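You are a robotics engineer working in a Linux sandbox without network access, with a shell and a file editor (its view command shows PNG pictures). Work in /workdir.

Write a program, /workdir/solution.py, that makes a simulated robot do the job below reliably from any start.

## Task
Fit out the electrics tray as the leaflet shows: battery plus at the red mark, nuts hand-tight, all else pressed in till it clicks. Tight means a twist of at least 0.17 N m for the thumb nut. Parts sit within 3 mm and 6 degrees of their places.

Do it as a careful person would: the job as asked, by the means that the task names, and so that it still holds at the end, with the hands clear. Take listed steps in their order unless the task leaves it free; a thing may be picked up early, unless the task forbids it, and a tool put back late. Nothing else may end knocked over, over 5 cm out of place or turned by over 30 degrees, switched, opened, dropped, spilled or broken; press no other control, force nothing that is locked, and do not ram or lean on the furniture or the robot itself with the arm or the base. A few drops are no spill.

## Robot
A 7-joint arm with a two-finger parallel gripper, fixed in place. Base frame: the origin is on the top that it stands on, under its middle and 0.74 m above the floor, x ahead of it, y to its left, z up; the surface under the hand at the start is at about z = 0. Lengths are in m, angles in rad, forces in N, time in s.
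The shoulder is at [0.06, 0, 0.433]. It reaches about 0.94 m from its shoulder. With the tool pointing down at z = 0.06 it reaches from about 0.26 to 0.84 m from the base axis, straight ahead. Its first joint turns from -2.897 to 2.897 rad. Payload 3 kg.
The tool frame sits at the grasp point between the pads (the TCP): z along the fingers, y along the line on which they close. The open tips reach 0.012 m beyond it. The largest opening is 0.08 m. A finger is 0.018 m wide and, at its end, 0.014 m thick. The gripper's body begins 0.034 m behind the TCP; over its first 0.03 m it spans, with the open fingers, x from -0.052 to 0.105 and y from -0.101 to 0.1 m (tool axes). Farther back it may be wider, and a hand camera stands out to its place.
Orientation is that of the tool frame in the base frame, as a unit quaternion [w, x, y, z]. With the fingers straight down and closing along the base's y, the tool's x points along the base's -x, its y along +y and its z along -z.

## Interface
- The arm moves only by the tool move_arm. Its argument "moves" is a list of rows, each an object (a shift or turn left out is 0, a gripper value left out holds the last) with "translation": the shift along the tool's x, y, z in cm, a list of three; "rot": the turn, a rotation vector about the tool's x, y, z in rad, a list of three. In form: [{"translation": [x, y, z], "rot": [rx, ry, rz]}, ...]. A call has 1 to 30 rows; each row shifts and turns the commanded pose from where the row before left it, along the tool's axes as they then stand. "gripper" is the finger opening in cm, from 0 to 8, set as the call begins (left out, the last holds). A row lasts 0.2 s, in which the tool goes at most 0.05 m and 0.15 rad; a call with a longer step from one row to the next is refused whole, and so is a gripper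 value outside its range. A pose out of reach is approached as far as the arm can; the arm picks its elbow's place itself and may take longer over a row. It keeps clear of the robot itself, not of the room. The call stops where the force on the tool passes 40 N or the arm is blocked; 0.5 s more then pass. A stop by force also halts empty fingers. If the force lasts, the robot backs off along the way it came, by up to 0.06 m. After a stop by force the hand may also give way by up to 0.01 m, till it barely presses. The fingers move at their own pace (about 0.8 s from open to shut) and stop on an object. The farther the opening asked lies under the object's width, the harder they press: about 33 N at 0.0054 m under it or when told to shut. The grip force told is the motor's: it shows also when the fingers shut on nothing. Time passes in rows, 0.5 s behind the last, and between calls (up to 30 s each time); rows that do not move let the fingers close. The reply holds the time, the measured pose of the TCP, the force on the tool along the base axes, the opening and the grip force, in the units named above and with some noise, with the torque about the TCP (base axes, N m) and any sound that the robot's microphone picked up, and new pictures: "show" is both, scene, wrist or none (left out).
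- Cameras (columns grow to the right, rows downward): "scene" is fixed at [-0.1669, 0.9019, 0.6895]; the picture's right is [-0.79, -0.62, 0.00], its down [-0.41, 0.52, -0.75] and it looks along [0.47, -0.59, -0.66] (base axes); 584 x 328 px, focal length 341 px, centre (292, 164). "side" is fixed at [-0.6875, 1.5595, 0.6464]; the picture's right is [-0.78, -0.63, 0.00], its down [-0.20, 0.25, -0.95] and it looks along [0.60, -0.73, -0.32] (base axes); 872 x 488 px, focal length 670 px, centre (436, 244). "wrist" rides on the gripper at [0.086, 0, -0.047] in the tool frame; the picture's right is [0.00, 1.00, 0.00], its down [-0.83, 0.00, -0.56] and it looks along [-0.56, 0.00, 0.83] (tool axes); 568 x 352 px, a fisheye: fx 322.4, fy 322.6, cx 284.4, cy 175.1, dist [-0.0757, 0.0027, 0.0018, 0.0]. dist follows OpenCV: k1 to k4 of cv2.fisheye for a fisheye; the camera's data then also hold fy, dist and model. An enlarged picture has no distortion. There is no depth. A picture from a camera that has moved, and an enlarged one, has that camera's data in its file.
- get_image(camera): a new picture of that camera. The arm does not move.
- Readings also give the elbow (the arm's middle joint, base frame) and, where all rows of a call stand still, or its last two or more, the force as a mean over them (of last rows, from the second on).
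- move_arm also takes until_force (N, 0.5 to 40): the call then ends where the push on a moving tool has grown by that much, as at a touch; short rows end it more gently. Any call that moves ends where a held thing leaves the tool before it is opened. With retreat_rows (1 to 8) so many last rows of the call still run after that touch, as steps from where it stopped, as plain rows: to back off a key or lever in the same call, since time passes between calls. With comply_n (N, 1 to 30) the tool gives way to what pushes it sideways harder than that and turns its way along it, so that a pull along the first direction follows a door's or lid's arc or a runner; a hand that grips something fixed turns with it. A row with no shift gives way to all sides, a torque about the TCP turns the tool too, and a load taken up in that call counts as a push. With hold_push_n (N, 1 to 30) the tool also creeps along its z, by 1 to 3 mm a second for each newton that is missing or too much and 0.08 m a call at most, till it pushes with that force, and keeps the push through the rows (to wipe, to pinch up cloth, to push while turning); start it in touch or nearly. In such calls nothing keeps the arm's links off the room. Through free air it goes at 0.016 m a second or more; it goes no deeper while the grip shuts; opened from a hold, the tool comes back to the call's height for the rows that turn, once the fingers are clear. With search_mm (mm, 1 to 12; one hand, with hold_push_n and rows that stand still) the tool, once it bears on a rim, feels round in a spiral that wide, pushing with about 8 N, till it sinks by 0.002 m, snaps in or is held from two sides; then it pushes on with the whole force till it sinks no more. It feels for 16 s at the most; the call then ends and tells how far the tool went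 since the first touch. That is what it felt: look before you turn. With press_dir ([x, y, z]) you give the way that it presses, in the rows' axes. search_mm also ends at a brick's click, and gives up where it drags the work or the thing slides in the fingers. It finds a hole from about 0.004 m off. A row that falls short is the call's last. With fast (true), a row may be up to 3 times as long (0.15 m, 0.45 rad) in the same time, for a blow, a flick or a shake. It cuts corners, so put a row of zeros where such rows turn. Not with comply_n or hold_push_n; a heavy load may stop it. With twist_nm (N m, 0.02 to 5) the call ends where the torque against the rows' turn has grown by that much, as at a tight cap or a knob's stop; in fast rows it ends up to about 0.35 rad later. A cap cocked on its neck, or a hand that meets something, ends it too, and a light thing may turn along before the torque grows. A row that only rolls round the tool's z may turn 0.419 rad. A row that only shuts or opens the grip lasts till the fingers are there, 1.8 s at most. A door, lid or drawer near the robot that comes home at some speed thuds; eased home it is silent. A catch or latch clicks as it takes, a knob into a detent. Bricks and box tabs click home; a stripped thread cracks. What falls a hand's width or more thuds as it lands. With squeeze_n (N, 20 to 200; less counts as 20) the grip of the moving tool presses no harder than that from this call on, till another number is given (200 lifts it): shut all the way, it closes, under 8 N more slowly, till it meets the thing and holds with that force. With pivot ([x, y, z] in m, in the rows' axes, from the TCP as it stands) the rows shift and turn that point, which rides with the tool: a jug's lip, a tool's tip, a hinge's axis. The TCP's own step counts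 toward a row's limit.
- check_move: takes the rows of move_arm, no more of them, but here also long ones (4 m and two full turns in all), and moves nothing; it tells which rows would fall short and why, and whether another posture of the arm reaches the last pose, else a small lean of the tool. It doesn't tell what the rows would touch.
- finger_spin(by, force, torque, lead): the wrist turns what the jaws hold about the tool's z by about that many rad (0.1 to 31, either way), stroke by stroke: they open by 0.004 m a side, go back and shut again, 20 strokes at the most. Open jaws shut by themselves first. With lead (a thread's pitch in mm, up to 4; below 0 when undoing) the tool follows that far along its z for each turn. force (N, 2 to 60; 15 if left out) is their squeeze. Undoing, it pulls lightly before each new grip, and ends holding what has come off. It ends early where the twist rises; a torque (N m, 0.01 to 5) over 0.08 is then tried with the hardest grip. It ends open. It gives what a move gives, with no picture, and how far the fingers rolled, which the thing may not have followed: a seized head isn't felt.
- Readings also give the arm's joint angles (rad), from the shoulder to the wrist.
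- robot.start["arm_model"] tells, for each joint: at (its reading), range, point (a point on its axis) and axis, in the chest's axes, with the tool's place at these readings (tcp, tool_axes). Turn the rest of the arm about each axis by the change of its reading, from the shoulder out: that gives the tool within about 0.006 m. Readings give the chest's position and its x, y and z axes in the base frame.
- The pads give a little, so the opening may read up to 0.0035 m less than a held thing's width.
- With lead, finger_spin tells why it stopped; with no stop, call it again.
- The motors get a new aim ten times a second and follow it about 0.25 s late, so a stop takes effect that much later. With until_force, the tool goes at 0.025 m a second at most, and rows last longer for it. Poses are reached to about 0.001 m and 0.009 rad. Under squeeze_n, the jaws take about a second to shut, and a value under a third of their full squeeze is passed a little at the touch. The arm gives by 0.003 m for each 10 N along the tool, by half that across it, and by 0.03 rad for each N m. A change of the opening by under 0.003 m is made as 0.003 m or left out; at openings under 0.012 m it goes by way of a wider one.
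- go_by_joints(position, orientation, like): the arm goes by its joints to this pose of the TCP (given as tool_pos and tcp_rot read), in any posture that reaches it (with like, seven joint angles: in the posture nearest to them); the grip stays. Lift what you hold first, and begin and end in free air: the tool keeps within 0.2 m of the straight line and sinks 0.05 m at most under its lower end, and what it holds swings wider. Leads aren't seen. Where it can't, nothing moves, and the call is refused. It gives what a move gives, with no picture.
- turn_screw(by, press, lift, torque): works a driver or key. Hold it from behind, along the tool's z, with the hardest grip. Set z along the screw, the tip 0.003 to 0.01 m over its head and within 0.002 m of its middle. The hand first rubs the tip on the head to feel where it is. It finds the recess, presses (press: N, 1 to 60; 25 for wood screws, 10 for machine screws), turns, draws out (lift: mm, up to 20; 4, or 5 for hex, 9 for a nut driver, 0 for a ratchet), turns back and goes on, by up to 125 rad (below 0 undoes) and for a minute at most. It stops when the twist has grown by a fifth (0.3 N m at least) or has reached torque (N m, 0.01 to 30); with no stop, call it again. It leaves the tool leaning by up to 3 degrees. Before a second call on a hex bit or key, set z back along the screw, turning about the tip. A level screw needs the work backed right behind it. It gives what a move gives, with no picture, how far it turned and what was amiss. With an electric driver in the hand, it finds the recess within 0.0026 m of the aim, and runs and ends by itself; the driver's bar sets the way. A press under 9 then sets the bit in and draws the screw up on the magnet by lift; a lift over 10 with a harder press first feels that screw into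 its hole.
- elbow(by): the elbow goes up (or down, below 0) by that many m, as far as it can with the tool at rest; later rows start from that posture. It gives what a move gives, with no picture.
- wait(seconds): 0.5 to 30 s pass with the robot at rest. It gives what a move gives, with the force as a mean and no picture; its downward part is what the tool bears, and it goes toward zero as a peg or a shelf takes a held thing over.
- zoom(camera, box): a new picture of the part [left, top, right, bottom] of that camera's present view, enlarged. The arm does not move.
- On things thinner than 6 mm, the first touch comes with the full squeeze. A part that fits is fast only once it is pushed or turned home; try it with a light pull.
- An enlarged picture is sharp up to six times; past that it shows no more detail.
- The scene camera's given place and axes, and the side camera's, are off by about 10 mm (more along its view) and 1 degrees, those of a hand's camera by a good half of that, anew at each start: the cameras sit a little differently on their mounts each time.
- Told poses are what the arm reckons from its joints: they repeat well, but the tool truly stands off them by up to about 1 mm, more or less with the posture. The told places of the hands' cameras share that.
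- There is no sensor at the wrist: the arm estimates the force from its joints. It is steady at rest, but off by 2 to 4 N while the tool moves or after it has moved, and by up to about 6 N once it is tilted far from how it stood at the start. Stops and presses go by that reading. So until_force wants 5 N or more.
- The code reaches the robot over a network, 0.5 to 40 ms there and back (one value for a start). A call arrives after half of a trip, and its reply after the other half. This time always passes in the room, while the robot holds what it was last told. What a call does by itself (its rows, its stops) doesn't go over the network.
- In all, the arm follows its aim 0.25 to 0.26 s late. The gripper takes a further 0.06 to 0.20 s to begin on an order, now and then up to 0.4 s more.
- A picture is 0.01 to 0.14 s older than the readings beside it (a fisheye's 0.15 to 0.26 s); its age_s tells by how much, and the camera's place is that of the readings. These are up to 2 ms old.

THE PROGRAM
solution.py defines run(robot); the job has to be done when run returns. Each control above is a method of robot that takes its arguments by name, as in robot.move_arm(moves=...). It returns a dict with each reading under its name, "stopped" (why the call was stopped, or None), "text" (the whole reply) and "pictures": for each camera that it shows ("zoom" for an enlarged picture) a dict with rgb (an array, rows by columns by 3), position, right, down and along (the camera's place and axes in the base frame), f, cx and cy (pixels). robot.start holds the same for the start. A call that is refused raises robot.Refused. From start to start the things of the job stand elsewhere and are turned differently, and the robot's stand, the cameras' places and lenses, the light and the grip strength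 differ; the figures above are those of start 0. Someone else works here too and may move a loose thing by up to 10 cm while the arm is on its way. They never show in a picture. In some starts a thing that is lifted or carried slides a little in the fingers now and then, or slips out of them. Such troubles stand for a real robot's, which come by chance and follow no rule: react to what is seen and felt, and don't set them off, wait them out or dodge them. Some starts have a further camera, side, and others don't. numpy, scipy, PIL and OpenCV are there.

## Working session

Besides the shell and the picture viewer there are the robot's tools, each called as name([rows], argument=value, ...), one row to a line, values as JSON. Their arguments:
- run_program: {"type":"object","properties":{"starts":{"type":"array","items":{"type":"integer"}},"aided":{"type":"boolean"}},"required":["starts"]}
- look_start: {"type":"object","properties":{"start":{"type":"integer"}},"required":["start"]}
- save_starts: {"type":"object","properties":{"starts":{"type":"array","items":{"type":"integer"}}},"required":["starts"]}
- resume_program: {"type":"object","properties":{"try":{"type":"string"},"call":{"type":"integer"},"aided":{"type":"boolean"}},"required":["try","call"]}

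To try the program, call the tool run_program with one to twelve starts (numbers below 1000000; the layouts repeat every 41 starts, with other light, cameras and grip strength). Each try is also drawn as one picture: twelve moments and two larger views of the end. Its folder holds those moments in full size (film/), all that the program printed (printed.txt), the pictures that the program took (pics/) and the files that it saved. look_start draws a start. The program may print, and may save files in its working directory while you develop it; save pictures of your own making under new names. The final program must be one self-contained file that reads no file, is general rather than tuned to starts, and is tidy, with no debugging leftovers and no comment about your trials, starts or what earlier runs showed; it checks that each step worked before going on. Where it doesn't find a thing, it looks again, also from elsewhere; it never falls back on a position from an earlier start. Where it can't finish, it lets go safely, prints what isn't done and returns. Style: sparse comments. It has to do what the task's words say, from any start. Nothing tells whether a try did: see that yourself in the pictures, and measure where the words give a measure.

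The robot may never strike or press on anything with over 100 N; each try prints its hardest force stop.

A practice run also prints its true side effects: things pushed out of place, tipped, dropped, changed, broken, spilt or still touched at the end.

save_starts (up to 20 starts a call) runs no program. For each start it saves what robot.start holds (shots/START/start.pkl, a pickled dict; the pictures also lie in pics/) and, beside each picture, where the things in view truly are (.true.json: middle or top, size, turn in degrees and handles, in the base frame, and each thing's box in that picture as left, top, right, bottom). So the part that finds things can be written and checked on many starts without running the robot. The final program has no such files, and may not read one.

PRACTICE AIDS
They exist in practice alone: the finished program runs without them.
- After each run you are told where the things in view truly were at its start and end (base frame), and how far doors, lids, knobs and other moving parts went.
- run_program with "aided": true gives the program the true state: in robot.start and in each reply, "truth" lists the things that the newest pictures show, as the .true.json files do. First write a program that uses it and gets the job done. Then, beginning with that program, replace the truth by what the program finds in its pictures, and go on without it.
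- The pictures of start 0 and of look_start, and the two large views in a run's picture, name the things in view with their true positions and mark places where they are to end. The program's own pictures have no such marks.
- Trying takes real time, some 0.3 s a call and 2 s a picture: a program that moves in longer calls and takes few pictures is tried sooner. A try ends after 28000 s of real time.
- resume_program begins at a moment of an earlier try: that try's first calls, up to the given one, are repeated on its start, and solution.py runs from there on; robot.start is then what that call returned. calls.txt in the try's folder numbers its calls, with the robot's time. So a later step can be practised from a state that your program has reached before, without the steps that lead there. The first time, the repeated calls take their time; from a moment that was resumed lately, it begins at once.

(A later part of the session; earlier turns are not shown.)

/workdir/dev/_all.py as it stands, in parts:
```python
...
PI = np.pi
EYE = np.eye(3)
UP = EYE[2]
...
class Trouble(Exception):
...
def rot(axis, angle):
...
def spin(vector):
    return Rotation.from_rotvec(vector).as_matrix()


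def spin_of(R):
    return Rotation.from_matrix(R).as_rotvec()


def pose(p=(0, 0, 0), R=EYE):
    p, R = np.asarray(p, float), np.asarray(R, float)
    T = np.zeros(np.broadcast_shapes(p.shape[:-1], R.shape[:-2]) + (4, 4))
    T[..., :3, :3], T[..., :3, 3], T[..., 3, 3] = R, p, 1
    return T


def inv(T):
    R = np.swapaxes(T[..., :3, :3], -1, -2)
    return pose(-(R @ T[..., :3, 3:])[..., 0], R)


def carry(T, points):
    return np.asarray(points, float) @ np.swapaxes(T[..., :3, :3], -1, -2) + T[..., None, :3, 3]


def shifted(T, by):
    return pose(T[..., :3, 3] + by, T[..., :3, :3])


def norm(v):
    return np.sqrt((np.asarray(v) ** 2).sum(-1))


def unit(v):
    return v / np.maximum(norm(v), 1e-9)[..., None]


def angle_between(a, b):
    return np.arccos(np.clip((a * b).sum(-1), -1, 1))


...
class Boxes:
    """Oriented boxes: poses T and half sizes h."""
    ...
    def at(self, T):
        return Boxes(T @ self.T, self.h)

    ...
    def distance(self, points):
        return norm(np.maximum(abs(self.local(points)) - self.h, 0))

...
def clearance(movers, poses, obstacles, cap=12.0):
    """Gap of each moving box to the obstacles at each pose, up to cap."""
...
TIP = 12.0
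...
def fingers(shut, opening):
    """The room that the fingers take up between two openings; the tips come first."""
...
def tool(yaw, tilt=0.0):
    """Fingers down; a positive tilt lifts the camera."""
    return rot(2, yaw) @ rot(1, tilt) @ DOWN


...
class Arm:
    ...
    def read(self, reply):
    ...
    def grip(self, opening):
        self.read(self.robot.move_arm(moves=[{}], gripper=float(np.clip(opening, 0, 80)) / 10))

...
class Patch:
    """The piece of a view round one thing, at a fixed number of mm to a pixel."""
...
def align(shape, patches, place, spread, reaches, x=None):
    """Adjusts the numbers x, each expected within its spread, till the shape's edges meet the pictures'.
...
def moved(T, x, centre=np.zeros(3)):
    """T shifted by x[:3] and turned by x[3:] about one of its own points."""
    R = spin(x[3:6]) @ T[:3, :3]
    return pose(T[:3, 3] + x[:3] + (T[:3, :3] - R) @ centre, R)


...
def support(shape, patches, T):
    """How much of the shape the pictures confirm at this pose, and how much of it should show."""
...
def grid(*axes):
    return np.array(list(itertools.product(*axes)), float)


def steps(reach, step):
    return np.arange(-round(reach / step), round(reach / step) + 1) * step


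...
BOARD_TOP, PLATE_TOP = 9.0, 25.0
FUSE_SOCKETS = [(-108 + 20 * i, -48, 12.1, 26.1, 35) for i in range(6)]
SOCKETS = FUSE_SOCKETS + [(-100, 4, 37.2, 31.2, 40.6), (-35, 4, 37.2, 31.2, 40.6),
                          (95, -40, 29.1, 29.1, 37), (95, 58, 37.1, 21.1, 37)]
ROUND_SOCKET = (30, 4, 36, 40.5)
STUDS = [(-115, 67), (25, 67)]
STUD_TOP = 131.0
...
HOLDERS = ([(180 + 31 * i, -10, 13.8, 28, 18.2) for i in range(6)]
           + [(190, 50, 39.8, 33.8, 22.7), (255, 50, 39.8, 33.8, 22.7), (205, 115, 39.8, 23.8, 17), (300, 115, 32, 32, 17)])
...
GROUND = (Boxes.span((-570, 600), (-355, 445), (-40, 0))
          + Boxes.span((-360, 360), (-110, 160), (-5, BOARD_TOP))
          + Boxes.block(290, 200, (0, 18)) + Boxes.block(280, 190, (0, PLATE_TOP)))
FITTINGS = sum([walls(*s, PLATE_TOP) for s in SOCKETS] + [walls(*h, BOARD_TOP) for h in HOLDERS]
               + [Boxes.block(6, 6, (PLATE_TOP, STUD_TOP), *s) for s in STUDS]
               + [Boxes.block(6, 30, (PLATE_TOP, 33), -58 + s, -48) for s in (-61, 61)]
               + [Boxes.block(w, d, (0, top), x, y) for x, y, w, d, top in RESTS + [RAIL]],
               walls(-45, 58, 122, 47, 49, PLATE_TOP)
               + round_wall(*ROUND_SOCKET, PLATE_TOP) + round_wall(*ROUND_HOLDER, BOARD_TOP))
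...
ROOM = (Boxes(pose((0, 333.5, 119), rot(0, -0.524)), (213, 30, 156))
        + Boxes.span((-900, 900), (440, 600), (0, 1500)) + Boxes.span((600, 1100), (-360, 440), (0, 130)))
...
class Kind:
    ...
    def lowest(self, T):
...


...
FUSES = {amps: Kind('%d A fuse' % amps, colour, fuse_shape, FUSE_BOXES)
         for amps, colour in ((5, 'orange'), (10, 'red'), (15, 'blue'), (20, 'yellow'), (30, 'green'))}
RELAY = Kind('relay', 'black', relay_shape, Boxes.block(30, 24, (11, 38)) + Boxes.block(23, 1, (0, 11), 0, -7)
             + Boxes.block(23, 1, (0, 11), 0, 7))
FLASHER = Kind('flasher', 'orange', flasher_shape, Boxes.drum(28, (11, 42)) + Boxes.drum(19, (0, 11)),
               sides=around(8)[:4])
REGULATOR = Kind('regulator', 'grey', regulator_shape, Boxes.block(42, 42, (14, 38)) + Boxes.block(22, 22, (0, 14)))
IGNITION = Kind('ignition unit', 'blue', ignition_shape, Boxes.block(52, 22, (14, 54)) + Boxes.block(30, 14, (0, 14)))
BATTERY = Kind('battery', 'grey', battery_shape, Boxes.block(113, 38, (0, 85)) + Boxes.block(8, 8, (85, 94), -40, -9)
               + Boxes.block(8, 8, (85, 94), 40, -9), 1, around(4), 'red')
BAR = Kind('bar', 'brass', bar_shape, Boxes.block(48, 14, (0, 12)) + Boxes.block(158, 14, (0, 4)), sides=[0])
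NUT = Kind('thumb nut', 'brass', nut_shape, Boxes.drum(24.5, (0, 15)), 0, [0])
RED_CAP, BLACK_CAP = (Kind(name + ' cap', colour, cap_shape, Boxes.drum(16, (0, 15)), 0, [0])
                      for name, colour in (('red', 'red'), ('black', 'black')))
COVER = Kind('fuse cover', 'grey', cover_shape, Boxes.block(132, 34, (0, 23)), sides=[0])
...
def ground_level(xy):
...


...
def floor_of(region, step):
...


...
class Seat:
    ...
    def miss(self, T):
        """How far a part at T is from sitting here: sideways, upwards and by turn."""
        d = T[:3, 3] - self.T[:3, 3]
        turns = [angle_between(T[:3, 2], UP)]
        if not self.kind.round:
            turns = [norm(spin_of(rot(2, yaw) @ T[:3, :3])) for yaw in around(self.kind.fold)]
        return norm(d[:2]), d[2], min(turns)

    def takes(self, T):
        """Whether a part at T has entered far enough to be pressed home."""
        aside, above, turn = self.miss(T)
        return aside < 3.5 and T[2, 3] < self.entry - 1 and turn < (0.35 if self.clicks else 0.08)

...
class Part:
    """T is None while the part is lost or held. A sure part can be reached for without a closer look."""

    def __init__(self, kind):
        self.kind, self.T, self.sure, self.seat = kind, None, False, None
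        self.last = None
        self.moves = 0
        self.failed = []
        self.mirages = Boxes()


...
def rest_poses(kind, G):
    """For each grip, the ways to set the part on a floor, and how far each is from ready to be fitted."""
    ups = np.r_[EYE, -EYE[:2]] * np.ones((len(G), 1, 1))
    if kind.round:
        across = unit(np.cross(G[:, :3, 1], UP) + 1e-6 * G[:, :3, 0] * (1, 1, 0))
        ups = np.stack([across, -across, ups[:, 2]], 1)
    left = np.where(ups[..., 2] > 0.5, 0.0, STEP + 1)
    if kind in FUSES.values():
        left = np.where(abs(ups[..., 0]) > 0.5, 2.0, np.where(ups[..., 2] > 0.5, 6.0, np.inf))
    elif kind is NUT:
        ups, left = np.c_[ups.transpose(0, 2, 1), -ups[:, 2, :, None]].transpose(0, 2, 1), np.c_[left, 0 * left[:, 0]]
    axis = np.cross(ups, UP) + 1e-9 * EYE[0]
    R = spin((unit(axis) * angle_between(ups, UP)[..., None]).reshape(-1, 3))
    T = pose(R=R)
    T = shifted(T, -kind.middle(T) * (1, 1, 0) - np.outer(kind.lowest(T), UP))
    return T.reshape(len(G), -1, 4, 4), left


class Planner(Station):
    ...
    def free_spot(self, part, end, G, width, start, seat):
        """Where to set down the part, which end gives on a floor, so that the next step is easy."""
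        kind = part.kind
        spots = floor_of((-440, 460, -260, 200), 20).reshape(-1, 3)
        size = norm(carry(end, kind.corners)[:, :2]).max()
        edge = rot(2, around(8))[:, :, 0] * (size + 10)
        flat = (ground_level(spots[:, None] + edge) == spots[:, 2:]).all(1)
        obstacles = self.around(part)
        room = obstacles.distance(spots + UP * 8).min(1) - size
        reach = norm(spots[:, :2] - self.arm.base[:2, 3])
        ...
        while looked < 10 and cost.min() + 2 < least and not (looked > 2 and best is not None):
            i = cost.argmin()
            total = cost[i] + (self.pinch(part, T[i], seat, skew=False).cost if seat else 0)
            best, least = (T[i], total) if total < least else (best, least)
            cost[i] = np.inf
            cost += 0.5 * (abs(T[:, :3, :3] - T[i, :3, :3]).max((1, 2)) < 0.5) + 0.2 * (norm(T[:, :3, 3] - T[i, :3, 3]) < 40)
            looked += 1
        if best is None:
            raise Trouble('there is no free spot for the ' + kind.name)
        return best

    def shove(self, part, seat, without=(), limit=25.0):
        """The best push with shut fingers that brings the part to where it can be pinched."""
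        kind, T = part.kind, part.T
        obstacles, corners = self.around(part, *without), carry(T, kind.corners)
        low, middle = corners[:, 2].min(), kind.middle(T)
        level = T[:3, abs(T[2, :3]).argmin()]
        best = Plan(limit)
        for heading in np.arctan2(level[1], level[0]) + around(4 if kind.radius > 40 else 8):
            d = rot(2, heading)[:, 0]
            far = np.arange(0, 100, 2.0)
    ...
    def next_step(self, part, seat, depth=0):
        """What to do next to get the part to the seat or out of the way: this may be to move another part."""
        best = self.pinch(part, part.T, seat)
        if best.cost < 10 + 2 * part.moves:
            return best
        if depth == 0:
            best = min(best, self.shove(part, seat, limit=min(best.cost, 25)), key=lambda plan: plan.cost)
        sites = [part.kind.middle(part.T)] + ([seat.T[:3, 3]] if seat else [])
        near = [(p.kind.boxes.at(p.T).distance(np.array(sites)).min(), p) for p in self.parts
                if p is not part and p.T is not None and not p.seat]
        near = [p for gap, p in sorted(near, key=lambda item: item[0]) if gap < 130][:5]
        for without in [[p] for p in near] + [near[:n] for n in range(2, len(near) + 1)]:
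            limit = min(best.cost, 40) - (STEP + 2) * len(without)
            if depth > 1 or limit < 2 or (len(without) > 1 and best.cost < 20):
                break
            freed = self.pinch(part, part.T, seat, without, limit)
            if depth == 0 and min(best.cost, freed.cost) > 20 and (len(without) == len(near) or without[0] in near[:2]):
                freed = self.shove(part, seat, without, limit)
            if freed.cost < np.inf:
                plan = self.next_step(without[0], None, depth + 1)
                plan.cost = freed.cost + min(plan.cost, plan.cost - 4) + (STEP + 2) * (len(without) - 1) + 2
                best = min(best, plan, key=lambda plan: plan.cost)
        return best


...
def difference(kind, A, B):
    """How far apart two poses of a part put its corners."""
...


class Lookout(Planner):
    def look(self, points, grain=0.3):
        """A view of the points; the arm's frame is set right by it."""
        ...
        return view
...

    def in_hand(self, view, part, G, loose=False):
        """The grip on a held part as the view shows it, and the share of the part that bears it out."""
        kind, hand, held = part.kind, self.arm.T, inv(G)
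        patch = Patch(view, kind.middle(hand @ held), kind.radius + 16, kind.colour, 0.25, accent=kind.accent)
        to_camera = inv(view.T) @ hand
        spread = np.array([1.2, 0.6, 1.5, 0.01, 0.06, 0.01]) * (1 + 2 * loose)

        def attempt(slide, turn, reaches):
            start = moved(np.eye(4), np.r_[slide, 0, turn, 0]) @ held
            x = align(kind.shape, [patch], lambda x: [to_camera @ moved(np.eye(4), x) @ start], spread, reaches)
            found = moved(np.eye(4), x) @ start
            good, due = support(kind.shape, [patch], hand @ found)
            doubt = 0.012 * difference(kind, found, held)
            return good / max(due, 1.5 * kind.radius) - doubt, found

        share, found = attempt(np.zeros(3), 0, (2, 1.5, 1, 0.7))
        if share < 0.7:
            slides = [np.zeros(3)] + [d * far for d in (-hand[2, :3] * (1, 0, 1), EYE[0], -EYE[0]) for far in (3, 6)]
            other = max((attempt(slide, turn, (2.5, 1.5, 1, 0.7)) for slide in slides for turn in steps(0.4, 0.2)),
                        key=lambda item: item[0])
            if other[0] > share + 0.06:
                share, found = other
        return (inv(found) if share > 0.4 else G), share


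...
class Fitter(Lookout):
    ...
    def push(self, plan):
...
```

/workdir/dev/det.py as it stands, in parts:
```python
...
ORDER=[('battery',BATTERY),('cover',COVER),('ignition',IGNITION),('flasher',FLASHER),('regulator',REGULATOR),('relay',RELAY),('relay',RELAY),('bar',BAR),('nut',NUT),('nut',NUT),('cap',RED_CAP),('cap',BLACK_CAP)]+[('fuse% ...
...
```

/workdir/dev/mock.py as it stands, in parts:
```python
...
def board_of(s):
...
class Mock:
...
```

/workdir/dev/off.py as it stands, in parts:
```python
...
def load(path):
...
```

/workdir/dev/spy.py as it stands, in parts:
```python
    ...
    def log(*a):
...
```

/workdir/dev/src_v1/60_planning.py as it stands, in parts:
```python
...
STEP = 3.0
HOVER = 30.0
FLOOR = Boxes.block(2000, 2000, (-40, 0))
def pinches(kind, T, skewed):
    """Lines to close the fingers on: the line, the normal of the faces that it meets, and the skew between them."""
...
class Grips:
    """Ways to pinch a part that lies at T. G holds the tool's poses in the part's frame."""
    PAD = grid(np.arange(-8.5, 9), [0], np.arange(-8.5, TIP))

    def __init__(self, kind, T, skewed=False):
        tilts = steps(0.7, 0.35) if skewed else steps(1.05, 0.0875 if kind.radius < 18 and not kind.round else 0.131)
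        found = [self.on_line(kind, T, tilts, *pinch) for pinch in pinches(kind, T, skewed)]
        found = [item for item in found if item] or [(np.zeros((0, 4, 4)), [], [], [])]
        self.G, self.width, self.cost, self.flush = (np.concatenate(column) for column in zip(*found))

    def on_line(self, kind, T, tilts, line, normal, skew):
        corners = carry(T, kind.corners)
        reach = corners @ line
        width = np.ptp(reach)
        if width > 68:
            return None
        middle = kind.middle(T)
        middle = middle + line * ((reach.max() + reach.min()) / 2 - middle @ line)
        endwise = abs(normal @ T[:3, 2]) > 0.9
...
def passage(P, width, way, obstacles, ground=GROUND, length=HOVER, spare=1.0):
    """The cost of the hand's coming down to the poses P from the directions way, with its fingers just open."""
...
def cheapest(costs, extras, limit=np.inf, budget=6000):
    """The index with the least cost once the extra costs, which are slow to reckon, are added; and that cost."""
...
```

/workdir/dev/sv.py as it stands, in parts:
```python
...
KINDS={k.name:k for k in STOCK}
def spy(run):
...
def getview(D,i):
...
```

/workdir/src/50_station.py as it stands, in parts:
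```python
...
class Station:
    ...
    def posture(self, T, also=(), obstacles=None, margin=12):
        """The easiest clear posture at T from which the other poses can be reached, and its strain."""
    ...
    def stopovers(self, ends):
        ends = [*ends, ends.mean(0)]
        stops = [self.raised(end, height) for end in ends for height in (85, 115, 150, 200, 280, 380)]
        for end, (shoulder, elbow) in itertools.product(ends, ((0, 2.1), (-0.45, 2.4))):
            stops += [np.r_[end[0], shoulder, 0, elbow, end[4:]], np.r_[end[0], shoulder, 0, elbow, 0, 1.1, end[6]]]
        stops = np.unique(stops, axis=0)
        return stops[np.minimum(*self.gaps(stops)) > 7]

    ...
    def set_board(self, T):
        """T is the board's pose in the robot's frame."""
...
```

```bash
cd /workdir; sed -i 's/for height in (85, 115, 150, 200, 280, 380)/for height in (115, 150, 200, 280, 380)/' src/50_station.py
cat > src/62_planner.py <<'E'


class Seat:
    """A place that takes a part from above. The part is clear of it while its foot is over entry."""

    def __init__(self, kind, x, y, foot, entry):
        self.kind, self.T, self.entry = kind, pose((x, y, foot)), entry
        self.clicks = kind not in (BATTERY, BAR, NUT)
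        self.part, self.clicked, self.tries = None, False, 0

    def poses(self, G):
        """For each grip, the poses in which to let go of the part, and their costs."""
        ends = self.T @ pose(R=rot(2, around(24 if self.kind.round else self.kind.fold)))
        tilt = np.arccos(np.clip(-G[:, 2, 2], -1, 1))
        cost = np.where(tilt < 0.8, 4.5 * tilt + 3 * tilt ** 2, np.inf)
        if self.kind is NUT:
            cost = np.where(tilt < 0.1, cost + norm(G[:, :2, 3]), np.inf)
        return np.broadcast_to(ends, (len(G),) + ends.shape), np.outer(cost, np.ones(len(ends)))

    def miss(self, T):
        """How far a part at T is from sitting here: sideways, upwards and by turn."""
        d = T[:3, 3] - self.T[:3, 3]
        turns = [angle_between(T[:3, 2], UP)]
        if not self.kind.round:
            turns = [norm(spin_of(rot(2, yaw) @ T[:3, :3])) for yaw in around(self.kind.fold)]
        return norm(d[:2]), d[2], min(turns)

    def takes(self, T):
        """Whether a part at T has entered far enough to be pressed home."""
        aside, _, turn = self.miss(T)
        return aside < 3.5 and T[2, 3] < self.entry - 1 and turn < (0.3 if self.clicks else 0.08)

    def has(self, T):
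        aside, above, turn = self.miss(T)
        return aside < 2.5 and above < 2 and turn < 0.12


class Slot(Seat):
    """An empty holder, or a gap between sockets, that keeps a fuse upright while the hand takes a new grip."""

    def poses(self, G):
        yaw, lean, past = grid((0, PI), steps(0.2, 0.1), (0, 3.5)).T
        ends = pose(self.T[:3, 3] + 7 * UP, rot(2, yaw) @ rot(1, lean)) @ pose(-7 * UP)
        P = ends @ G[:, None]
        tips = P[..., 2, 3] + TIP * P[..., 2, 2] - abs(P[..., 2, :2]) @ (9, 24)
        lift = np.maximum(self.entry + 1.2 - past - tips, 0.8)
        tilt = np.arccos(np.clip(-P[..., 2, 2], -1, 1))
        cost = 0.3 * np.maximum(lift - 2.5, 0) + 15 * lean ** 2 + tilt + 3 * (abs(G[:, None, 1, 1]) < 0.9)
        return shifted(ends, lift[..., None] * UP), np.where((lift < 7) & (tilt < 1.1), cost, np.inf)


class Part:
    """T is None while the part is lost or held. A sure part can be reached for without a closer look."""

    def __init__(self, kind):
        self.kind, self.T, self.G, self.seat = kind, None, None, None
        self.sure = self.fresh = False
        self.last = None
        self.moves = 0
        self.failed = []
        self.mirages = Boxes()


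class Plan:
    """A pinch (the tool at P, coming from the direction way) and the pose that the part ends in; or a push."""

    def __init__(self, cost=np.inf, **details):
        self.cost, self.goal, self.push = cost, None, None
        self.__dict__.update(details)


def cheaper(*plans):
    return min(plans, key=lambda plan: plan.cost)


def rest_poses(kind, G):
    """For each grip, the ways to set the part on a floor, and how far each is from ready to be fitted."""
    ups = np.r_[EYE, -EYE[:2]] * np.ones((len(G), 1, 1))
    if kind.round:
        across = unit(np.cross(G[:, :3, 1], UP) + 1e-6 * G[:, :3, 0] * (1, 1, 0))
        ups = np.stack([across, -across, ups[:, 2]] + [-ups[:, 2]] * (kind is NUT), 1)
    left = np.where(abs(ups[..., 2]) > 0.5, 0.0, STEP + 1)
    if kind in FUSES.values():
        left = np.where(abs(ups[..., 0]) > 0.5, STEP + 3, np.inf)
    axis = np.cross(ups, UP) + 1e-9 * EYE[0]
    T = pose(R=spin((unit(axis) * angle_between(ups, UP)[..., None]).reshape(-1, 3)))
    T = shifted(T, -kind.middle(T) * (1, 1, 0) - np.outer(kind.lowest(T), UP))
    return T.reshape(len(G), -1, 4, 4), left


class Planner(Station):
    """Works out the next step for a part. Its goal is the seat, a slot, or a floor (None)."""

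    def __init__(self, robot):
        super().__init__(robot)
        self.parts = []
        self.strains, self.slots = {}, {}

    def boxes(self, *without):
        return sum([p.kind.boxes.at(p.T) for p in self.parts if p.T is not None and p not in without], Boxes())

    def obstacles(self):
        return self.fixed + self.loose + self.boxes()

    def around(self, *without):
        return FITTINGS + ROOM + self.stand + self.boxes(*without)

    def strain(self, P, way=UP):
        key = (*np.round(P[:3, 3] / 20), *np.round(P[:3, 1:3].ravel() * 14), *np.round(way * 3))
        if key not in self.strains:
            self.strains[key] = self.posture(P, [shifted(P, way * HOVER)], self.fixed)[1]
        return self.strains[key]

    def good_slots(self, part, seat):
        """The best free slots for a fuse, each with the cost of going on from there to the seat."""
        if (part, seat) not in self.slots:
            found = []
            for slot in (Slot(part.kind, *place) for place in SLOTS):
                if self.boxes().distance(slot.T[:3, 3] + 10 * UP).min(initial=99) > 6:
                    tilted = pose(slot.T[:3, 3] + 25 * UP, tool(around(2)[:, None], np.array([-0.6, 0.6]))).reshape(-1, 4, 4)
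                    entering = min(passage(tilted, 19, UP, self.around(part)) + [self.strain(P) for P in tilted])
                    onward = self.pinch(part, slot.T, seat, limit=12, goals=[seat]).cost if entering < 8 else np.inf
                    found.append((entering + onward + 0.7 * (slot.T[2, 3] == PLATE_TOP), slot, onward))
            found.sort(key=lambda item: item[0])
            self.slots[part, seat] = [(slot, onward) for cost, slot, onward in found[:3] if cost < np.inf]
        return self.slots[part, seat]

    def goals(self, part, seat):
        """The goals that lead towards the seat, and what is left to do after each."""
        slots = self.good_slots(part, seat) if seat and part.kind in FUSES.values() else []
        least = min([onward for _, onward in slots], default=0)
        return {**({seat: 0} if seat else {}), **{slot: STEP + onward - least for slot, onward in slots}, None: 0}

    def goal_costs(self, part, goal, G, without=()):
        """The part's end poses for each grip; their first costs; and the slower costs of room and of the arm's strain."""
        if goal:
            obstacles, length = self.around(part, *without), goal.entry + 12 - goal.T[2, 3]
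            return (*goal.poses(G), lambda P, width: passage(P, width, UP, obstacles, length=length), self.strain)
        ends, left = rest_poses(part.kind, G)
        tilt = np.arccos(np.clip(-(ends[..., 2, :3] * G[:, None, :3, 2]).sum(-1), -1, 1))
        prior = np.where(tilt < 1.06, STEP + left + np.minimum(left, STEP) * 0.5 * part.moves + 0.4 * tilt ** 2, np.inf)
        return ends, prior, lambda P, width: passage(shifted(P, UP * 0.4), width, UP, Boxes(), FLOOR, 0), lambda P: 0.3

    def choose(self, part, grips, goal, left, limit, without):
        """The best pairing of a grip with one of the part's poses at the goal."""
        ends, prior, room, strain = self.goal_costs(part, goal, grips.G, without)
        count = prior.shape[1]

        def tools(index):
            i, j = np.divmod(index, count)
            return ends[i, j] @ grips.G[i], grips.width[i]

        extras = [lambda index: grips.access(index // count), lambda index: room(*tools(index)),
                  lambda index: self.strain(grips.P[index // count], grips.ways[index // count]) + strain(tools(index)[0])]
        best, cost = cheapest((prior + left + grips.cost[:, None]).ravel(), extras, limit)
        if best is None:
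            return Plan()
        i, j = divmod(best, count)
        return Plan(cost, part=part, P=grips.P[i], G=grips.G[i], width=grips.width[i], way=grips.ways[i],
                    flush=grips.flush[i], end=ends[i, j], goal=goal)

    def pinch(self, part, T, seat, without=(), limit=25.0, skew=True, goals=None):
        """The best way to take the part from T towards the seat, or out of the way if there is no seat."""
        goals = dict.fromkeys(goals, 0) if goals else self.goals(part, seat)
        rebate = STEP + 1 if part.kind in FUSES.values() and T[2, 2] < 0.6 else 0
        best, limit = Plan(), limit + rebate
        for skewed in (False, True)[:1 + skew]:
            if best.cost < STEP + 5 + rebate:
                break
            grips = Grips(part, T, self.around(part, *without), skewed)
            for goal, left in goals.items():
                if len(grips.G) and (not skewed or not goal or goal.kind is COVER):
                    most = min(limit, best.cost, 12 + rebate if goal else np.inf)
                    best = cheaper(best, self.choose(part, grips, goal, left, most, without))
        best.cost -= rebate
        return best

    def ending(self, part, width, seat):
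        """Where to take the part that is held."""
        best = Plan()
        for goal, left in self.goals(part, seat).items():
            ends, prior, room, strain = self.goal_costs(part, goal, part.G[None])
            P = ends[0] @ part.G
            prior = prior[0] + left + (0.1 * norm(P[:, :3, 0] - self.arm.T[:3, 0]) if goal else STEP)
            i, cost = cheapest(prior, [lambda i: room(P[i], width), lambda i: strain(P[i])], best.cost)
            if i is not None:
                best = Plan(cost, end=ends[0, i], goal=goal)
        return best

    def free_spots(self, part, end, start, seat):
        """Places on a floor with room for the part, apart from each other, and their costs."""
        spots = floor_of((-440, 460, -260, 200), 20).reshape(-1, 3)
        size = norm(carry(end, part.kind.corners)[:, :2]).max()
        edge = rot(2, around(8))[:, :, 0] * (size + 10)
        flat = (ground_level(spots[:, None] + edge) == spots[:, 2:]).all(1)
        room = self.around(part).distance(spots + UP * 8).min(1) - size
        reach = norm(spots[:, :2] - self.arm.base[:2, 3])
        way = norm(spots - start) + (norm(spots - seat.T[:3, 3]) if seat else 0)
        cost = 20 / np.clip(room, 1, 70) + ((reach - 510) / 150) ** 2 + way / 500 + 0.5 * (spots[:, 2] == PLATE_TOP)
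        cost[~flat | (room < 12)] = np.inf
        if not seat:
            cost += 3 * (spots[:, 2] == PLATE_TOP) + 3 * (norm(spots - start) < 110)
        found = []
        while len(found) < 14 and cost.min() < np.inf:
            found.append((spots[cost.argmin()], cost.min()))
            cost[norm(spots - found[-1][0]) < 55] = np.inf
        return found

    def free_spot(self, part, end, width, start, seat):
        """Where to set down the part, which end gives on a floor, so that the next step is easy."""
        spots = self.free_spots(part, end, start, seat)
        T = np.reshape([pose(spot, rot(2, around(16))) @ end for spot, _ in spots], (-1, 4, 4))
        cost = np.repeat([c for _, c in spots], 16) + passage(shifted(T @ part.G, UP * 0.4), width, UP, self.around(part), spare=3)
        cost += [self.strain(P) if c < np.inf else 0 for P, c in zip(T @ part.G, cost)]
        if not np.isfinite(cost).any():
            raise Trouble('there is no free spot for the ' + part.kind.name)
        best, least = T[cost.argmin()], np.inf
        for looked in range(16 if seat else 0):
            i = cost.argmin()
            if cost[i] + max(1.5, 0.7 * looked) >= least or cost[i] == np.inf:
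                break
            total = cost[i] + self.pinch(part, T[i], seat, limit=min(least - cost[i], 25), skew=False).cost
            best, least = (T[i], total) if total < least else (best, least)
            cost[i] = np.inf
            cost += 0.5 * (abs(T - T[i])[:, :3, :3].max((1, 2)) < 0.5) + 0.2 * (norm(T[:, :3, 3] - T[i, :3, 3]) < 40)
        return best

    def shove(self, part, seat, without=(), limit=25.0):
        """The best push with shut fingers that brings the part to where it can be pinched."""
        kind, T = part.kind, part.T
        obstacles, corners = self.around(part, *without), carry(T, kind.corners)
        low, middle = corners[:, 2].min(), kind.middle(T)
        level = T[:3, abs(T[2, :3]).argmin()]
        best = Plan(limit)
        for heading in np.arctan2(level[1], level[0]) + around(4 if kind.radius > 40 else 8):
            d = rot(2, heading)[:, 0]
            far = np.arange(0, 100, 2.0)
            gaps = clearance(kind.boxes, shifted(T, np.outer(far, d) + UP), obstacles + GROUND).min(1)
            free = (gaps > min(gaps[0], 0.9) - 0.5) & (ground_level(middle + np.outer(far + 12, d)) >= low - 2)
            longest = far[np.cumprod(free).sum() - 1]
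            yaw, tilt, height = grid(around(4), steps(0.7, 0.175), np.unique(np.minimum((1, 6, 11), np.ptp(corners[:, 2]) - 3.5))).T
            R = tool(heading + yaw, tilt)
            P = pose(middle * (1, 1, 0) + np.outer(low + height + abs(R[:, 2]) @ (9, 14, TIP), UP), R)
            P = shifted(P, -R[:, :, 2] * (1, 1, 0) * TIP - d * (middle @ d - (corners @ d).min() + 40))
            for _ in range(5):
                P = shifted(P, np.outer(clearance(fingers(0, 0), P, kind.boxes.at(T), 40).min(1) - 2.5, d))
            ways = np.where(tilt[:, None], -R[:, :, 2], UP)
            cost = STEP + 2 + 2 * abs(tilt) + 0.05 * height + passage(P, 0, ways, obstacles, spare=0)
            done = 0
            for length in sorted({min(v, longest) for v in (12, 22, 34, 48, 66, 90)} - {0, 2, 4}):
                for part_way in np.arange(length + 2.5, done, -8):
                    cost = np.maximum(cost, STEP + 2 + passage(shifted(P, d * part_way), 0, UP, obstacles, length=0, spare=0))
                done = length
                i, total = cheapest(cost, [lambda i: self.strain(P[i], ways[i])], best.cost - 1)
                if i is None:
                    break
                total += length / 40
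                total += self.pinch(part, shifted(T, d * length), seat, without, best.cost - total).cost
                if total < best.cost:
                    best = Plan(total, part=part, P=P[i], way=ways[i], push=d * (length + 2.5))
        return best if best.cost < limit else Plan()

    def next_step(self, part, seat, depth=0):
        """What to do next to get the part to the seat or out of the way: this may be to move another part."""
        best = self.pinch(part, part.T, seat)
        if best.cost < 10 + 2 * part.moves:
            return best
        if depth == 0:
            best = cheaper(best, self.shove(part, seat, limit=min(best.cost, 25)))
        sites = [part.kind.middle(part.T)] + ([seat.T[:3, 3]] if seat else [])
        near = [(p.kind.boxes.at(p.T).distance(np.array(sites)).min(), p) for p in self.parts
                if p is not part and p.T is not None and not p.seat]
        near = [p for gap, p in sorted(near, key=lambda item: item[0]) if gap < 130][:5]
        for without in [[p] for p in near] + [near[:n] for n in range(2, len(near) + 1)]:
            limit = min(best.cost, 40) - (STEP + 2) * len(without)
            if depth > 1 or limit < 2 or (len(without) > 1 and best.cost < 20):
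                break
            freed = self.pinch(part, part.T, seat, without, limit)
            if depth == 0 and min(best.cost, freed.cost) > 20 and (len(without) == len(near) or without[0] in near[:2]):
                freed = self.shove(part, seat, without, limit)
            if freed.cost < np.inf:
                plan = self.next_step(without[0], None, depth + 1)
                plan.cost += freed.cost + (STEP + 2) * (len(without) - 1) - 2
                best = cheaper(best, plan)
        return best


SLOTS = ([(x + 10, y, PLATE_TOP, top) for x, y, _, _, top in FUSE_SOCKETS[:-1]]
         + [(x, y, BOARD_TOP, top) for x, y, _, _, top in HOLDERS[:6]])


def leaflet():
    """The seats, step by step."""
    def plugs(kinds, sockets):
        return [Seat(kind, x, y, PLATE_TOP, top) for kind, (x, y, *_, top) in zip(kinds, sockets)]

    return [plugs([FUSES[amps] for amps in (5, 10, 15, 10, 20, 30)], FUSE_SOCKETS)[::-1],
            [Seat(COVER, -58, -48, PLATE_TOP, 44)],
            plugs((RELAY, RELAY, FLASHER), SOCKETS[6:8] + [ROUND_SOCKET]),
            plugs((REGULATOR, IGNITION), SOCKETS[8:]),
            [Seat(BATTERY, -45, 58, PLATE_TOP, 49)],
            [Seat(BAR, -45, 67, 110, STUD_TOP)],
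            [Seat(NUT, x, y, 120, STUD_TOP) for x, y in STUDS],
            [Seat(RED_CAP, -85, 49, 111, 119), Seat(BLACK_CAP, -5, 49, 111, 119)]]
E
python3 - <<'E'
def sub(f,a,b,cnt=1):
    s=open(f).read(); assert s.count(a)>=1,(f,a); open(f,'w').write(s.replace(a,b,cnt))
def between(f,a,b,new):
    s=open(f).read(); i=s.index(a); j=s.index(b,i) if b else len(s); open(f,'w').write(s[:i]+new+s[j:])
f='src/60_planning.py'
between(f,'    """Ways to pinch a part','    def on_line','''    """Ways to pinch a part that lies at T: the tool's poses in the part's frame (G) and in the board's (P)."""
    PAD = grid(np.arange(-8.5, 9), [0], np.arange(-8.5, TIP))

    def __init__(self, part, T, obstacles, skewed):
        kind = part.kind
        tilts = steps(0.7, 0.35) if skewed else steps(1.05, 0.0875 if kind.radius < 18 and not kind.round else 0.131)
        found = [self.on_line(kind, T, tilts, *pinch) for pinch in pinches(kind, T, skewed)]
        found = [item for item in found if item] or [(np.zeros((0, 4, 4)), [], [], [])]
        self.G, self.width, self.cost, self.flush = (np.concatenate(column) for column in zip(*found))
        self.P, self.obstacles = T @ self.G, obstacles
        self.room, self.ways = np.full(len(self.G), np.nan), np.tile(UP, (len(self.G), 1))
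        pinned = clearance(kind.boxes, shifted(T, np.outer((0, 6, 14, 24), UP)), obstacles).min(1)
        self.cost += 3 * (pinned[1:].min() < min(pinned[0], 0) - 1.5)
        for P in part.failed:
            self.cost += 2.5 * (abs(self.P - P)[:, :3, 1:3].max((1, 2)) < 0.2) * (norm(self.P[:, :3, 3] - P[:3, 3]) < 6)

    def access(self, index):
        """The cost of getting the fingers into these grips, from above or else along their length."""
        new = np.unique(index[np.isnan(self.room[index])])
        self.room[new] = passage(self.P[new], self.width[new], UP, self.obstacles)
        new = new[(self.room[new] > 1.5) & (self.P[new, 2, 2] > -0.95)]
        along = passage(self.P[new], self.width[new], -self.P[new, :3, 2], self.obstacles) + 0.7
        new, along = new[along < self.room[new]], along[along < self.room[new]]
        self.room[new], self.ways[new] = along, -self.P[new, :3, 2]
        return self.room[index]

''')
E
cat > dev/sim.py <<'E'
# planner-only simulation on detected poses
from det import *
def deg(P): return '%+d'%round(np.degrees(np.arccos(np.clip(-P[2,2],-1,1)))*np.sign(P[2,0]+1e-9))
def setup(st):
    S=Planner(Mock(st if os.path.exists('/workdir/shots/%d'%st) else 0)); S.set_board(board_of(st))
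    for i,d in enumerate(pickle.load(open('det_%d.pkl'%st,'rb'))):
        p=Part(ORDER[i][1]); p.T=d[1]; S.parts.append(p)
    return S
def simulate(st,only=None):
    S=setup(st); out=[]; t00=time.time(); n=0
    for k,seat in enumerate(sum(leaflet(),[])):
        cands=[p for p in S.parts if p.kind is seat.kind and not p.seat and p.T is not None]
        if not cands: continue
        part=cands[0]; log=[]; t0=time.time()
        for step in range(7 if only is None or k in only else 0):
            S.slots={}
            plan=S.next_step(part,seat)
            if plan.cost==np.inf: log.append('STUCK'); break
            p=plan.part; nm='' if p is part else '[%s]'%p.kind.name[:7]; n+=1
            if plan.push is not None: p.T=shifted(p.T,plan.push-unit(plan.push)*2.5); log.append('%spush%s:%.1f'%(nm,plan.push[:2].round(),plan.cost)); continue
            f='f' if p.kind in FUSES.values() and plan.width<9 else ''
            if plan.goal is seat: log.append('%s%s>%s:%.1f'%(f,deg(plan.P),deg(plan.end@plan.G),plan.cost)); break
            p.moves+=1; p.G=plan.G
            if plan.goal:
                log.append('%s%s>%s^%.0f@S%d:%.1f'%(f,deg(plan.P),deg(plan.end@plan.G),plan.end[2,3]-plan.goal.T[2,3],plan.goal.T[0,3],plan.cost)); p.T=plan.goal.T; continue
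            T0=p.T; p.T=None
            try: T=S.free_spot(p,plan.end,plan.width,p.kind.middle(T0),seat if p is part else None)
            except Trouble: log.append('NOSPOT'); break
            p.T=T; log.append('%s%s%s%s>%s@%d,%d%s:%.1f'%(nm,f,'' if plan.flush else '~',deg(plan.P),deg(T@plan.G),*p.kind.middle(T)[:2],'U' if T[2,2]>.9 else 'L',plan.cost))
        part.T=seat.T; part.seat=seat
        if log: out.append('%s %s%s'%(seat.kind.name[:6].strip(),' '.join(log),' (%.0fs)'%(time.time()-t0) if time.time()-t0>8 else ''))
    print(st,'%.0fs'%(time.time()-t00),n,' | '.join(out),flush=True)
if __name__=='__main__':
    only=None if sys.argv[1]=='all' else list(map(int,sys.argv[1].split(',')))
    for st in sys.argv[2:]: simulate(int(st),only)
E
cd dev; export OMP_NUM_THREADS=1 OPENBLAS_NUM_THREADS=1; (python3 sim.py all 13 > s1.txt 2>&1 &) ; sleep 1; timeout 500 python3 sim.py 0,1,2,3,4,5 6; cat s1.txt
```

```text
6 52s 14 30 A f +0>+0@440,20L:7.0 +45>-39^4@S-98:3.0 f+0>+0:1.3 (14s) | 20 A f f+0>+0:3.9 | 10 A f +0>+0@400,180L:5.8 +45>-39^3@S335:2.1 -10>-10:2.3 (14s) | 15 A f +0>+0@440,180L:6.5 +40>-38^5@S335:2.9 +0>+0:1.3 | 10 A f +0>+0:1.2 | 5 A fu +5>+5@440,180L:6.5 +45>-39^3@S335:2.1 +0>+0:1.2 (8s)
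13 47s 30 30 A f -20>+58^5@S-98:3.9 +0>+0:0.9 | 20 A f +5>+5@-120,-180L:7.0 +45>-39^4@S-98:3.0 +0>+0:0.9 (9s) | 10 A f +0>+0:1.0 | 15 A f -28>+9@-80,-140L:7.1 +50>-28^2@S180:3.1 +0>+0:1.2 (8s) | 10 A f +0>+0:1.2 | 5 A fu ~+0>+0@-80,-140L:10.6 +50>-34^3@S242:2.5 +0>+0:1.2 (12s) | fuse c +0>+0:1.4 | relay +0>+0@-100,-160L:8.5 +53>-37@-100,-160U:4.5 +0>+0:0.6 | relay +0>+0:0.7 | flashe +0>+0@-80,-160L:8.3 -30>+60@-80,-160U:4.6 +0>+0:0.5 | regula -38>+52@440,180U:4.5 +0>+0:0.5 | igniti +0>+0:0.5 | batter +0>+0:1.9 | bar +0>+0:0.9 | thumb +0>+0:0.5 | thumb +0>+0:0.5 | red ca +0>+0:0.9 | black +0>+0:0.9
```

```bash
cd /workdir/dev; export OMP_NUM_THREADS=1 OPENBLAS_NUM_THREADS=1; grep -h -B1 in_hand ../runs/034_start1[35]/log.txt | grep -v '^--' | paste - - | awk '{$1="";$2="";print}' | sed 's/(568, 568) drift//; s/  */ /g' | cut -c1-210 | head -40; OV=1 SZ=500 COLS=3 python3 sv.py 034_start13 16:20 40:20 63:20 21:20 26:20 74:20
```

```text
 view 14 [-0. 0. 0.] tool [-124.9 -180.2 33.5]/y-180,t1 75 114 in_hand 0.78 shift [ 1.2 -0.8 0.9] turn [ 0.2 2.9 -0.2] w17.9 ERR[-1.9 -0.5 -0.8] tilt 92/90
 view 16 [ 0.4 0.3 -0.7] tool [-18.7 -47.4 68.6]/y0,t-33 96 143 in_hand 0.82 shift [-1.8 0.4 -0.2] turn [-0.1 -3.5 -0. ] w17.9 ERR[ 0.4 -0.4 -1. ] tilt 2/6
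 view 21 [0.7 0. 0.1] tool [ -4. -48.2 73.9]/y-180,t8 126 191 in_hand 0.81 shift [ 0. -0.6 0.2] turn [0.1 0.6 0.1] w17.9 ERR[-0.7 -0.9 -0.5] tilt 0/2
 view 26 [ 0.5 -0.1 0.1] tool [ -7.6 -48.3 71.8]/y-179,t1 158 234 in_hand 0.73 shift [ 0.1 -0.3 -0.5] turn [ 0. -13.4 0. ] w18.0 ERR[ 0.9 -1.3 1.2] tilt 13/14
 view 32 [ 0.7 -0.4 0.3] tool [ -0.2 -48.1 74.2]/y-180,t0 199 295 in_hand 0.74 shift [ 0.2 -0.3 0.1] turn [0. 1.1 0. ] w17.9 ERR[-0.5 -1.2 -0.3] tilt 1/3
 view 38 [-0. 0. 0.] tool [-130.9 -179.8 33.9]/y0,t5 238 355 in_hand 0.82 shift [-0.2 0.4 0.1] turn [-0.1 0.9 -0. ] w17.9 ERR[-2.2 -1.2 0.6] tilt 88/90
 view 40 [ 0. -0. 0.] tool [-39.8 -48.2 66.4]/y0,t-39 260 387 in_hand 0.70 shift [-1.3 0.3 0.4] turn [-0.1 -1.9 -0. ] w17.9 ERR[-0.7 -1.2 -0. ] tilt 3/6
 view 48 [ 0. -0.4 -0.6] tool [ -81.9 -137.6 33.5]/y-247,t0 304 441 in_hand 0.66 shift [-0.6 -0. -0.4] turn [ 0. -0.1 0. ] w17.9 ERR[-1.9 -3. -0.4] tilt 89/90
 view 50 [ 0. -0. -0.] tool [-40.4 -47.2 66.7]/y0,t-38 327 472 in_hand 0.69 shift [-0.8 0.5 1. ] turn [-0.2 -1.4 0. ] w17.9 ERR[-1.7 -0.8 -1. ] tilt 4/6
 view 56 [ 0.6 -0.3 0.2] tool [-48.3 -48.2 74.8]/y-180,t0 373 532 in_hand 0.74 shift [ 1.2 -1. 0.5] turn [ 0.5 2.5 -0.1] w17.9 ERR[-2. -1.2 -0.8] tilt 2/8
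 view 61 [-0. 0. 0.] tool [-113.5 -179.8 33.4]/y-180,t0 404 580 in_hand 0.58 shift [0.6 0. 0.9] turn [-0.1 2.2 0. ] w17.9 ERR[-2.4 -1.7 -1.6] tilt 92/92
 view 63 [-0. -0. -0.1] tool [-79.3 -47.6 67.9]/y0,t-38 426 609 in_hand 0.69 shift [-1.7 0.3 -0.3] turn [ 0. -3.2 -0.1] w17.8 ERR[-1.4 -1.4 0.2] tilt 2/10
 view 74 [ 0.6 0. -0.1] tool [-75.1 -46.9 74.6]/y0,t-2 482 693 in_hand 0.77 shift [ 1. -0.1 -0.3] turn [ 0.1 -9.9 0. ] w17.9 ERR[-2.7 -1. 0.7] tilt 9/8
 view 78 [-0. 0.2 -0. ] tool [ -75.2 -141.4 47.1]/y-22,t0 516 752 in_hand 0.79 shift [-0.5 0.8 -1.1] turn [-0.1 1. 0.1] w17.9 ERR[-1.6 -0.5 -0.2] tilt 0/8
 view 15 [ 0. -0. 0.] tool [-122.9 -176.5 33.2]/y-157,t0 78 120 in_hand 0.76 shift [0.6 0.9 0.5] turn [-0.2 2.1 0.1] w17.9 ERR[ 0.3 0. -0.1] tilt 89/87
 view 17 [ 0.2 -0.2 -0.4] tool [-19.6 -48.1 68.5]/y0,t-33 100 152 in_hand 0.84 shift [-0.5 -0.6 1.5] turn [ 0.1 -1.7 0.1] w17.9 ERR[ 1.1 -0.8 -1. ] tilt 4/6
 view 25 [ 0.1 -0.3 -0.2] tool [-33.2 -47.6 72.2]/y-180,t2 146 217 in_hand 0.72 shift [0.4 0.5 0.6] turn [-0. 0.6 -0.1] w17.9 ERR[ 0.4 -0.1 0.4] tilt 0/5
 view 33 [ 0. -0. 0.] tool [-119.3 -179.7 34.5]/y-180,t6 192 288 in_hand 0.77 shift [0.4 0.8 0.7] turn [-0.2 2.2 0.1] w17.9 ERR[ 0. -0.1 -0.3] tilt 91/91
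```

View /workdir/viz/a.png

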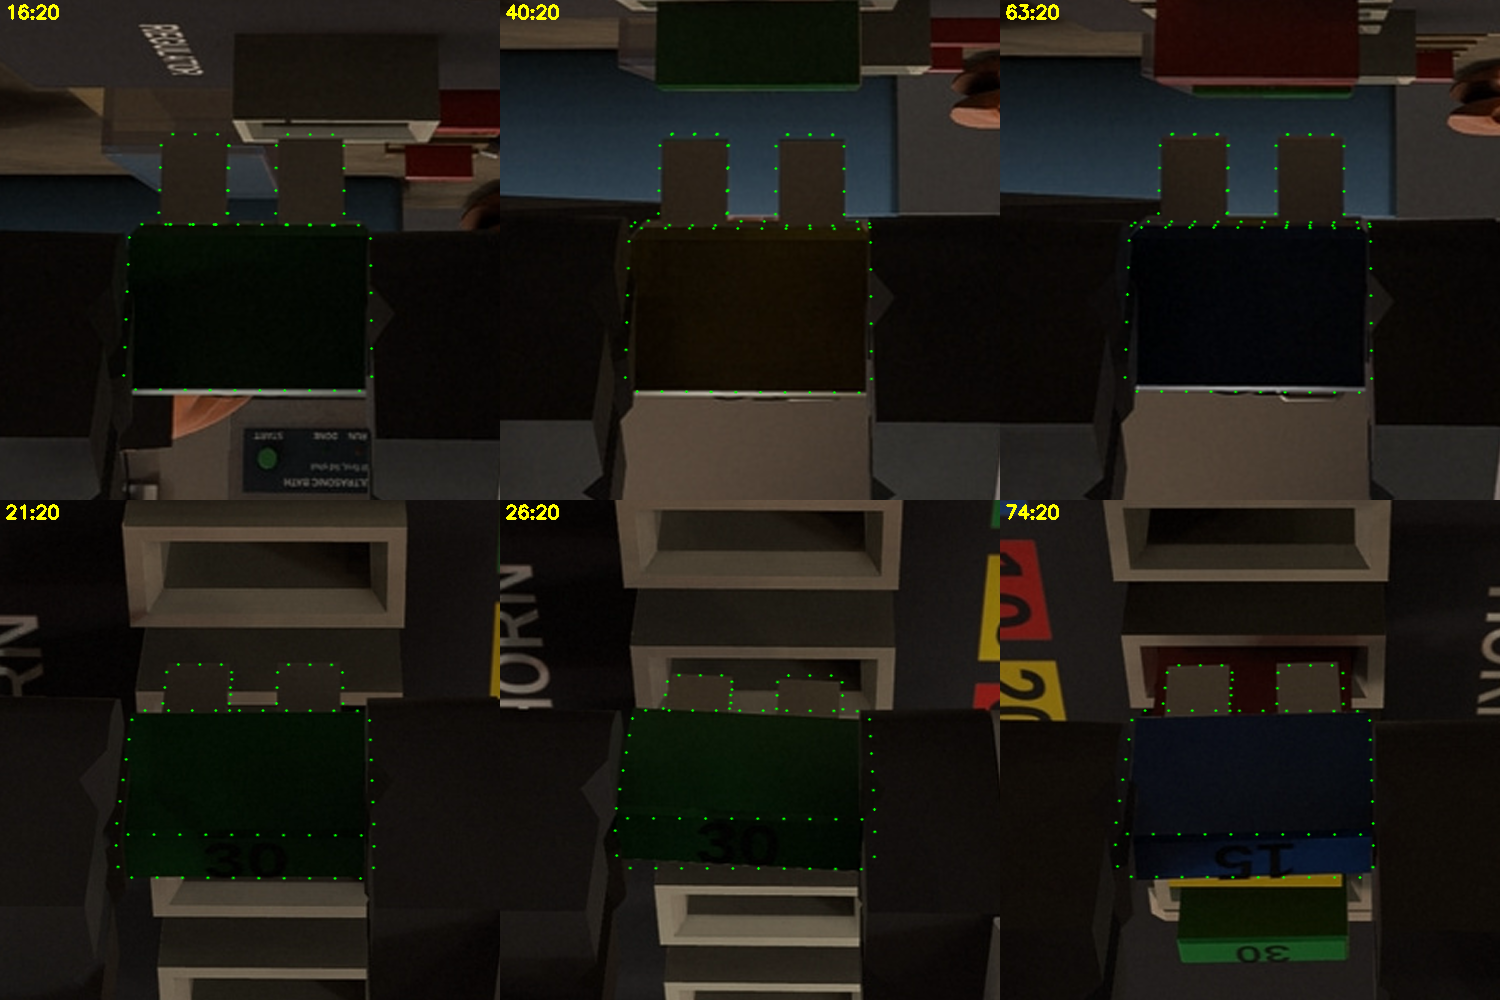

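```bash
cd /workdir; python3 - <<'E'
def sub(f,a,b,cnt=1):
    s=open(f).read(); assert s.count(a)>=1,(f,a); open(f,'w').write(s.replace(a,b,cnt))
def between(f,a,b,new):
    s=open(f).read(); i=s.index(a); j=s.index(b,i) if b else len(s); open(f,'w').write(s[:i]+new+s[j:])
f='src/70_lookout.py'
between(f,'    def in_hand',None,'''    def in_hand(self, view, part, loose=False):
        """The grip on a held part as the view shows it, and the share of the part that bears it out."""
        kind, hand, held = part.kind, self.arm.T, inv(part.G)
        pads = fingers(self.arm.width - 1.2, self.arm.width).at(hand)
        patch = Patch(view, kind.middle(hand @ held), kind.radius + 16, kind.colour, 0.25, pads, kind.accent)
        to_camera = inv(view.T) @ hand
        sight = unit((kind.middle(held) - inv(to_camera)[:3, 3]) * (1, 0, 1))
        axes = np.array([sight, EYE[1], np.cross(sight, EYE[1])])
        spread = np.array([DEPTH, 0.8, 1.5, 0.02, 0.06, 0.02]) * (1 + 3 * loose)

        def attempt(slide, turn, reaches):
            def place(x):
                return moved(shifted(held, slide), np.r_[x[:3] @ axes, x[3:] + EYE[1] * turn], kind.centre)

            found = place(align(kind.shape, [patch], lambda x: [to_camera @ place(x)], spread, reaches))
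            good, due = support(kind.shape, [patch], hand @ found)
            return good / max(due, 1.5 * kind.radius) - 0.012 * difference(kind, found, held), found

        share, found = attempt(np.zeros(3), 0, (2, 1.5, 1, 0.7))
        if share < 0.7 or difference(kind, found, held) > 2:
            spread[0] = 1.5
            slides = [np.zeros(3)] + [d * far for d in (-hand[2, :3] * (1, 0, 1), EYE[0], -EYE[0]) for far in (3, 6)]
            other = max((attempt(slide, turn, (2.5, 1.5, 1, 0.7)) for slide in slides for turn in steps(0.4, 0.2)),
                        key=lambda item: item[0])
            if other[0] > share + 0.05:
                share, found = other
        return (inv(found) if share > 0.4 else part.G), share
DEPTH=0.3
''')
E
cd dev; export OMP_NUM_THREADS=1 OPENBLAS_NUM_THREADS=1
cat > t31.py <<'E'
from st import *
import _all
items=[]
for run in ('034_start13','034_start15','034_start17','034_start19'):
    D=spy(run); B=inv(board_of(int(run[-2:]))); F=Fitter(Mock(0))
    for i,(d,m) in enumerate(D['views']):
        if 'G2' in m: items.append((run,i,getview(D,i),m,B))
for DEP in (0.05,0.15,0.4,1.2):
    _all.DEPTH=DEP; out=[]
    for run,i,v,m,B in items:
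        F.arm.base=m['tool']@inv(v.told); F.arm.told=v.told; F.arm.width=v.opening
        p=Part(KINDS[m['held'][0]]); p.G=m['held'][1]; G,sh=F.in_hand(v,p); T=m['tool']@inv(G); T0=m['tool']@inv(p.G)
        mid=carry(T,[(0,0,9.5)])[0]; ts=[t for t in m['truth'] if 'amp fuse' in t['name']]; cs=[carry(B,[np.array(t['centre'])*1000])[0] for t in ts]; k=np.argmin(norm(np.array(cs)-mid))
        tl=lambda T:np.degrees(angle_between(T[:3,2],UP))
        out.append(np.r_[i,sh,mid-cs[k],tl(T0),tl(T),ts[k]['tilt']])
    out=np.array(out); print(DEP,'share %.2f'%out[:,1].mean(),'pos rms',np.sqrt((out[:,2:5]**2).mean(0)),'tilt rms %.1f'%np.sqrt(((out[:,6]-out[:,7])**2).mean()))
    if DEP==0.15: print(out.round(1))
E
python3 t31.py
```

```text
Traceback (most recent call last):
  File "/workdir/dev/t31.py", line 5, in <module>
    D=spy(run); B=inv(board_of(int(run[-2:]))); F=Fitter(Mock(0))
                                                  ~~~~~~^^^^^^^^^
  File "/workdir/dev/_all.py", line 2057, in __init__
    self.seats = seats()
                 ^^^^^
NameError: name 'seats' is not defined. Did you mean: 'Seat'?
```

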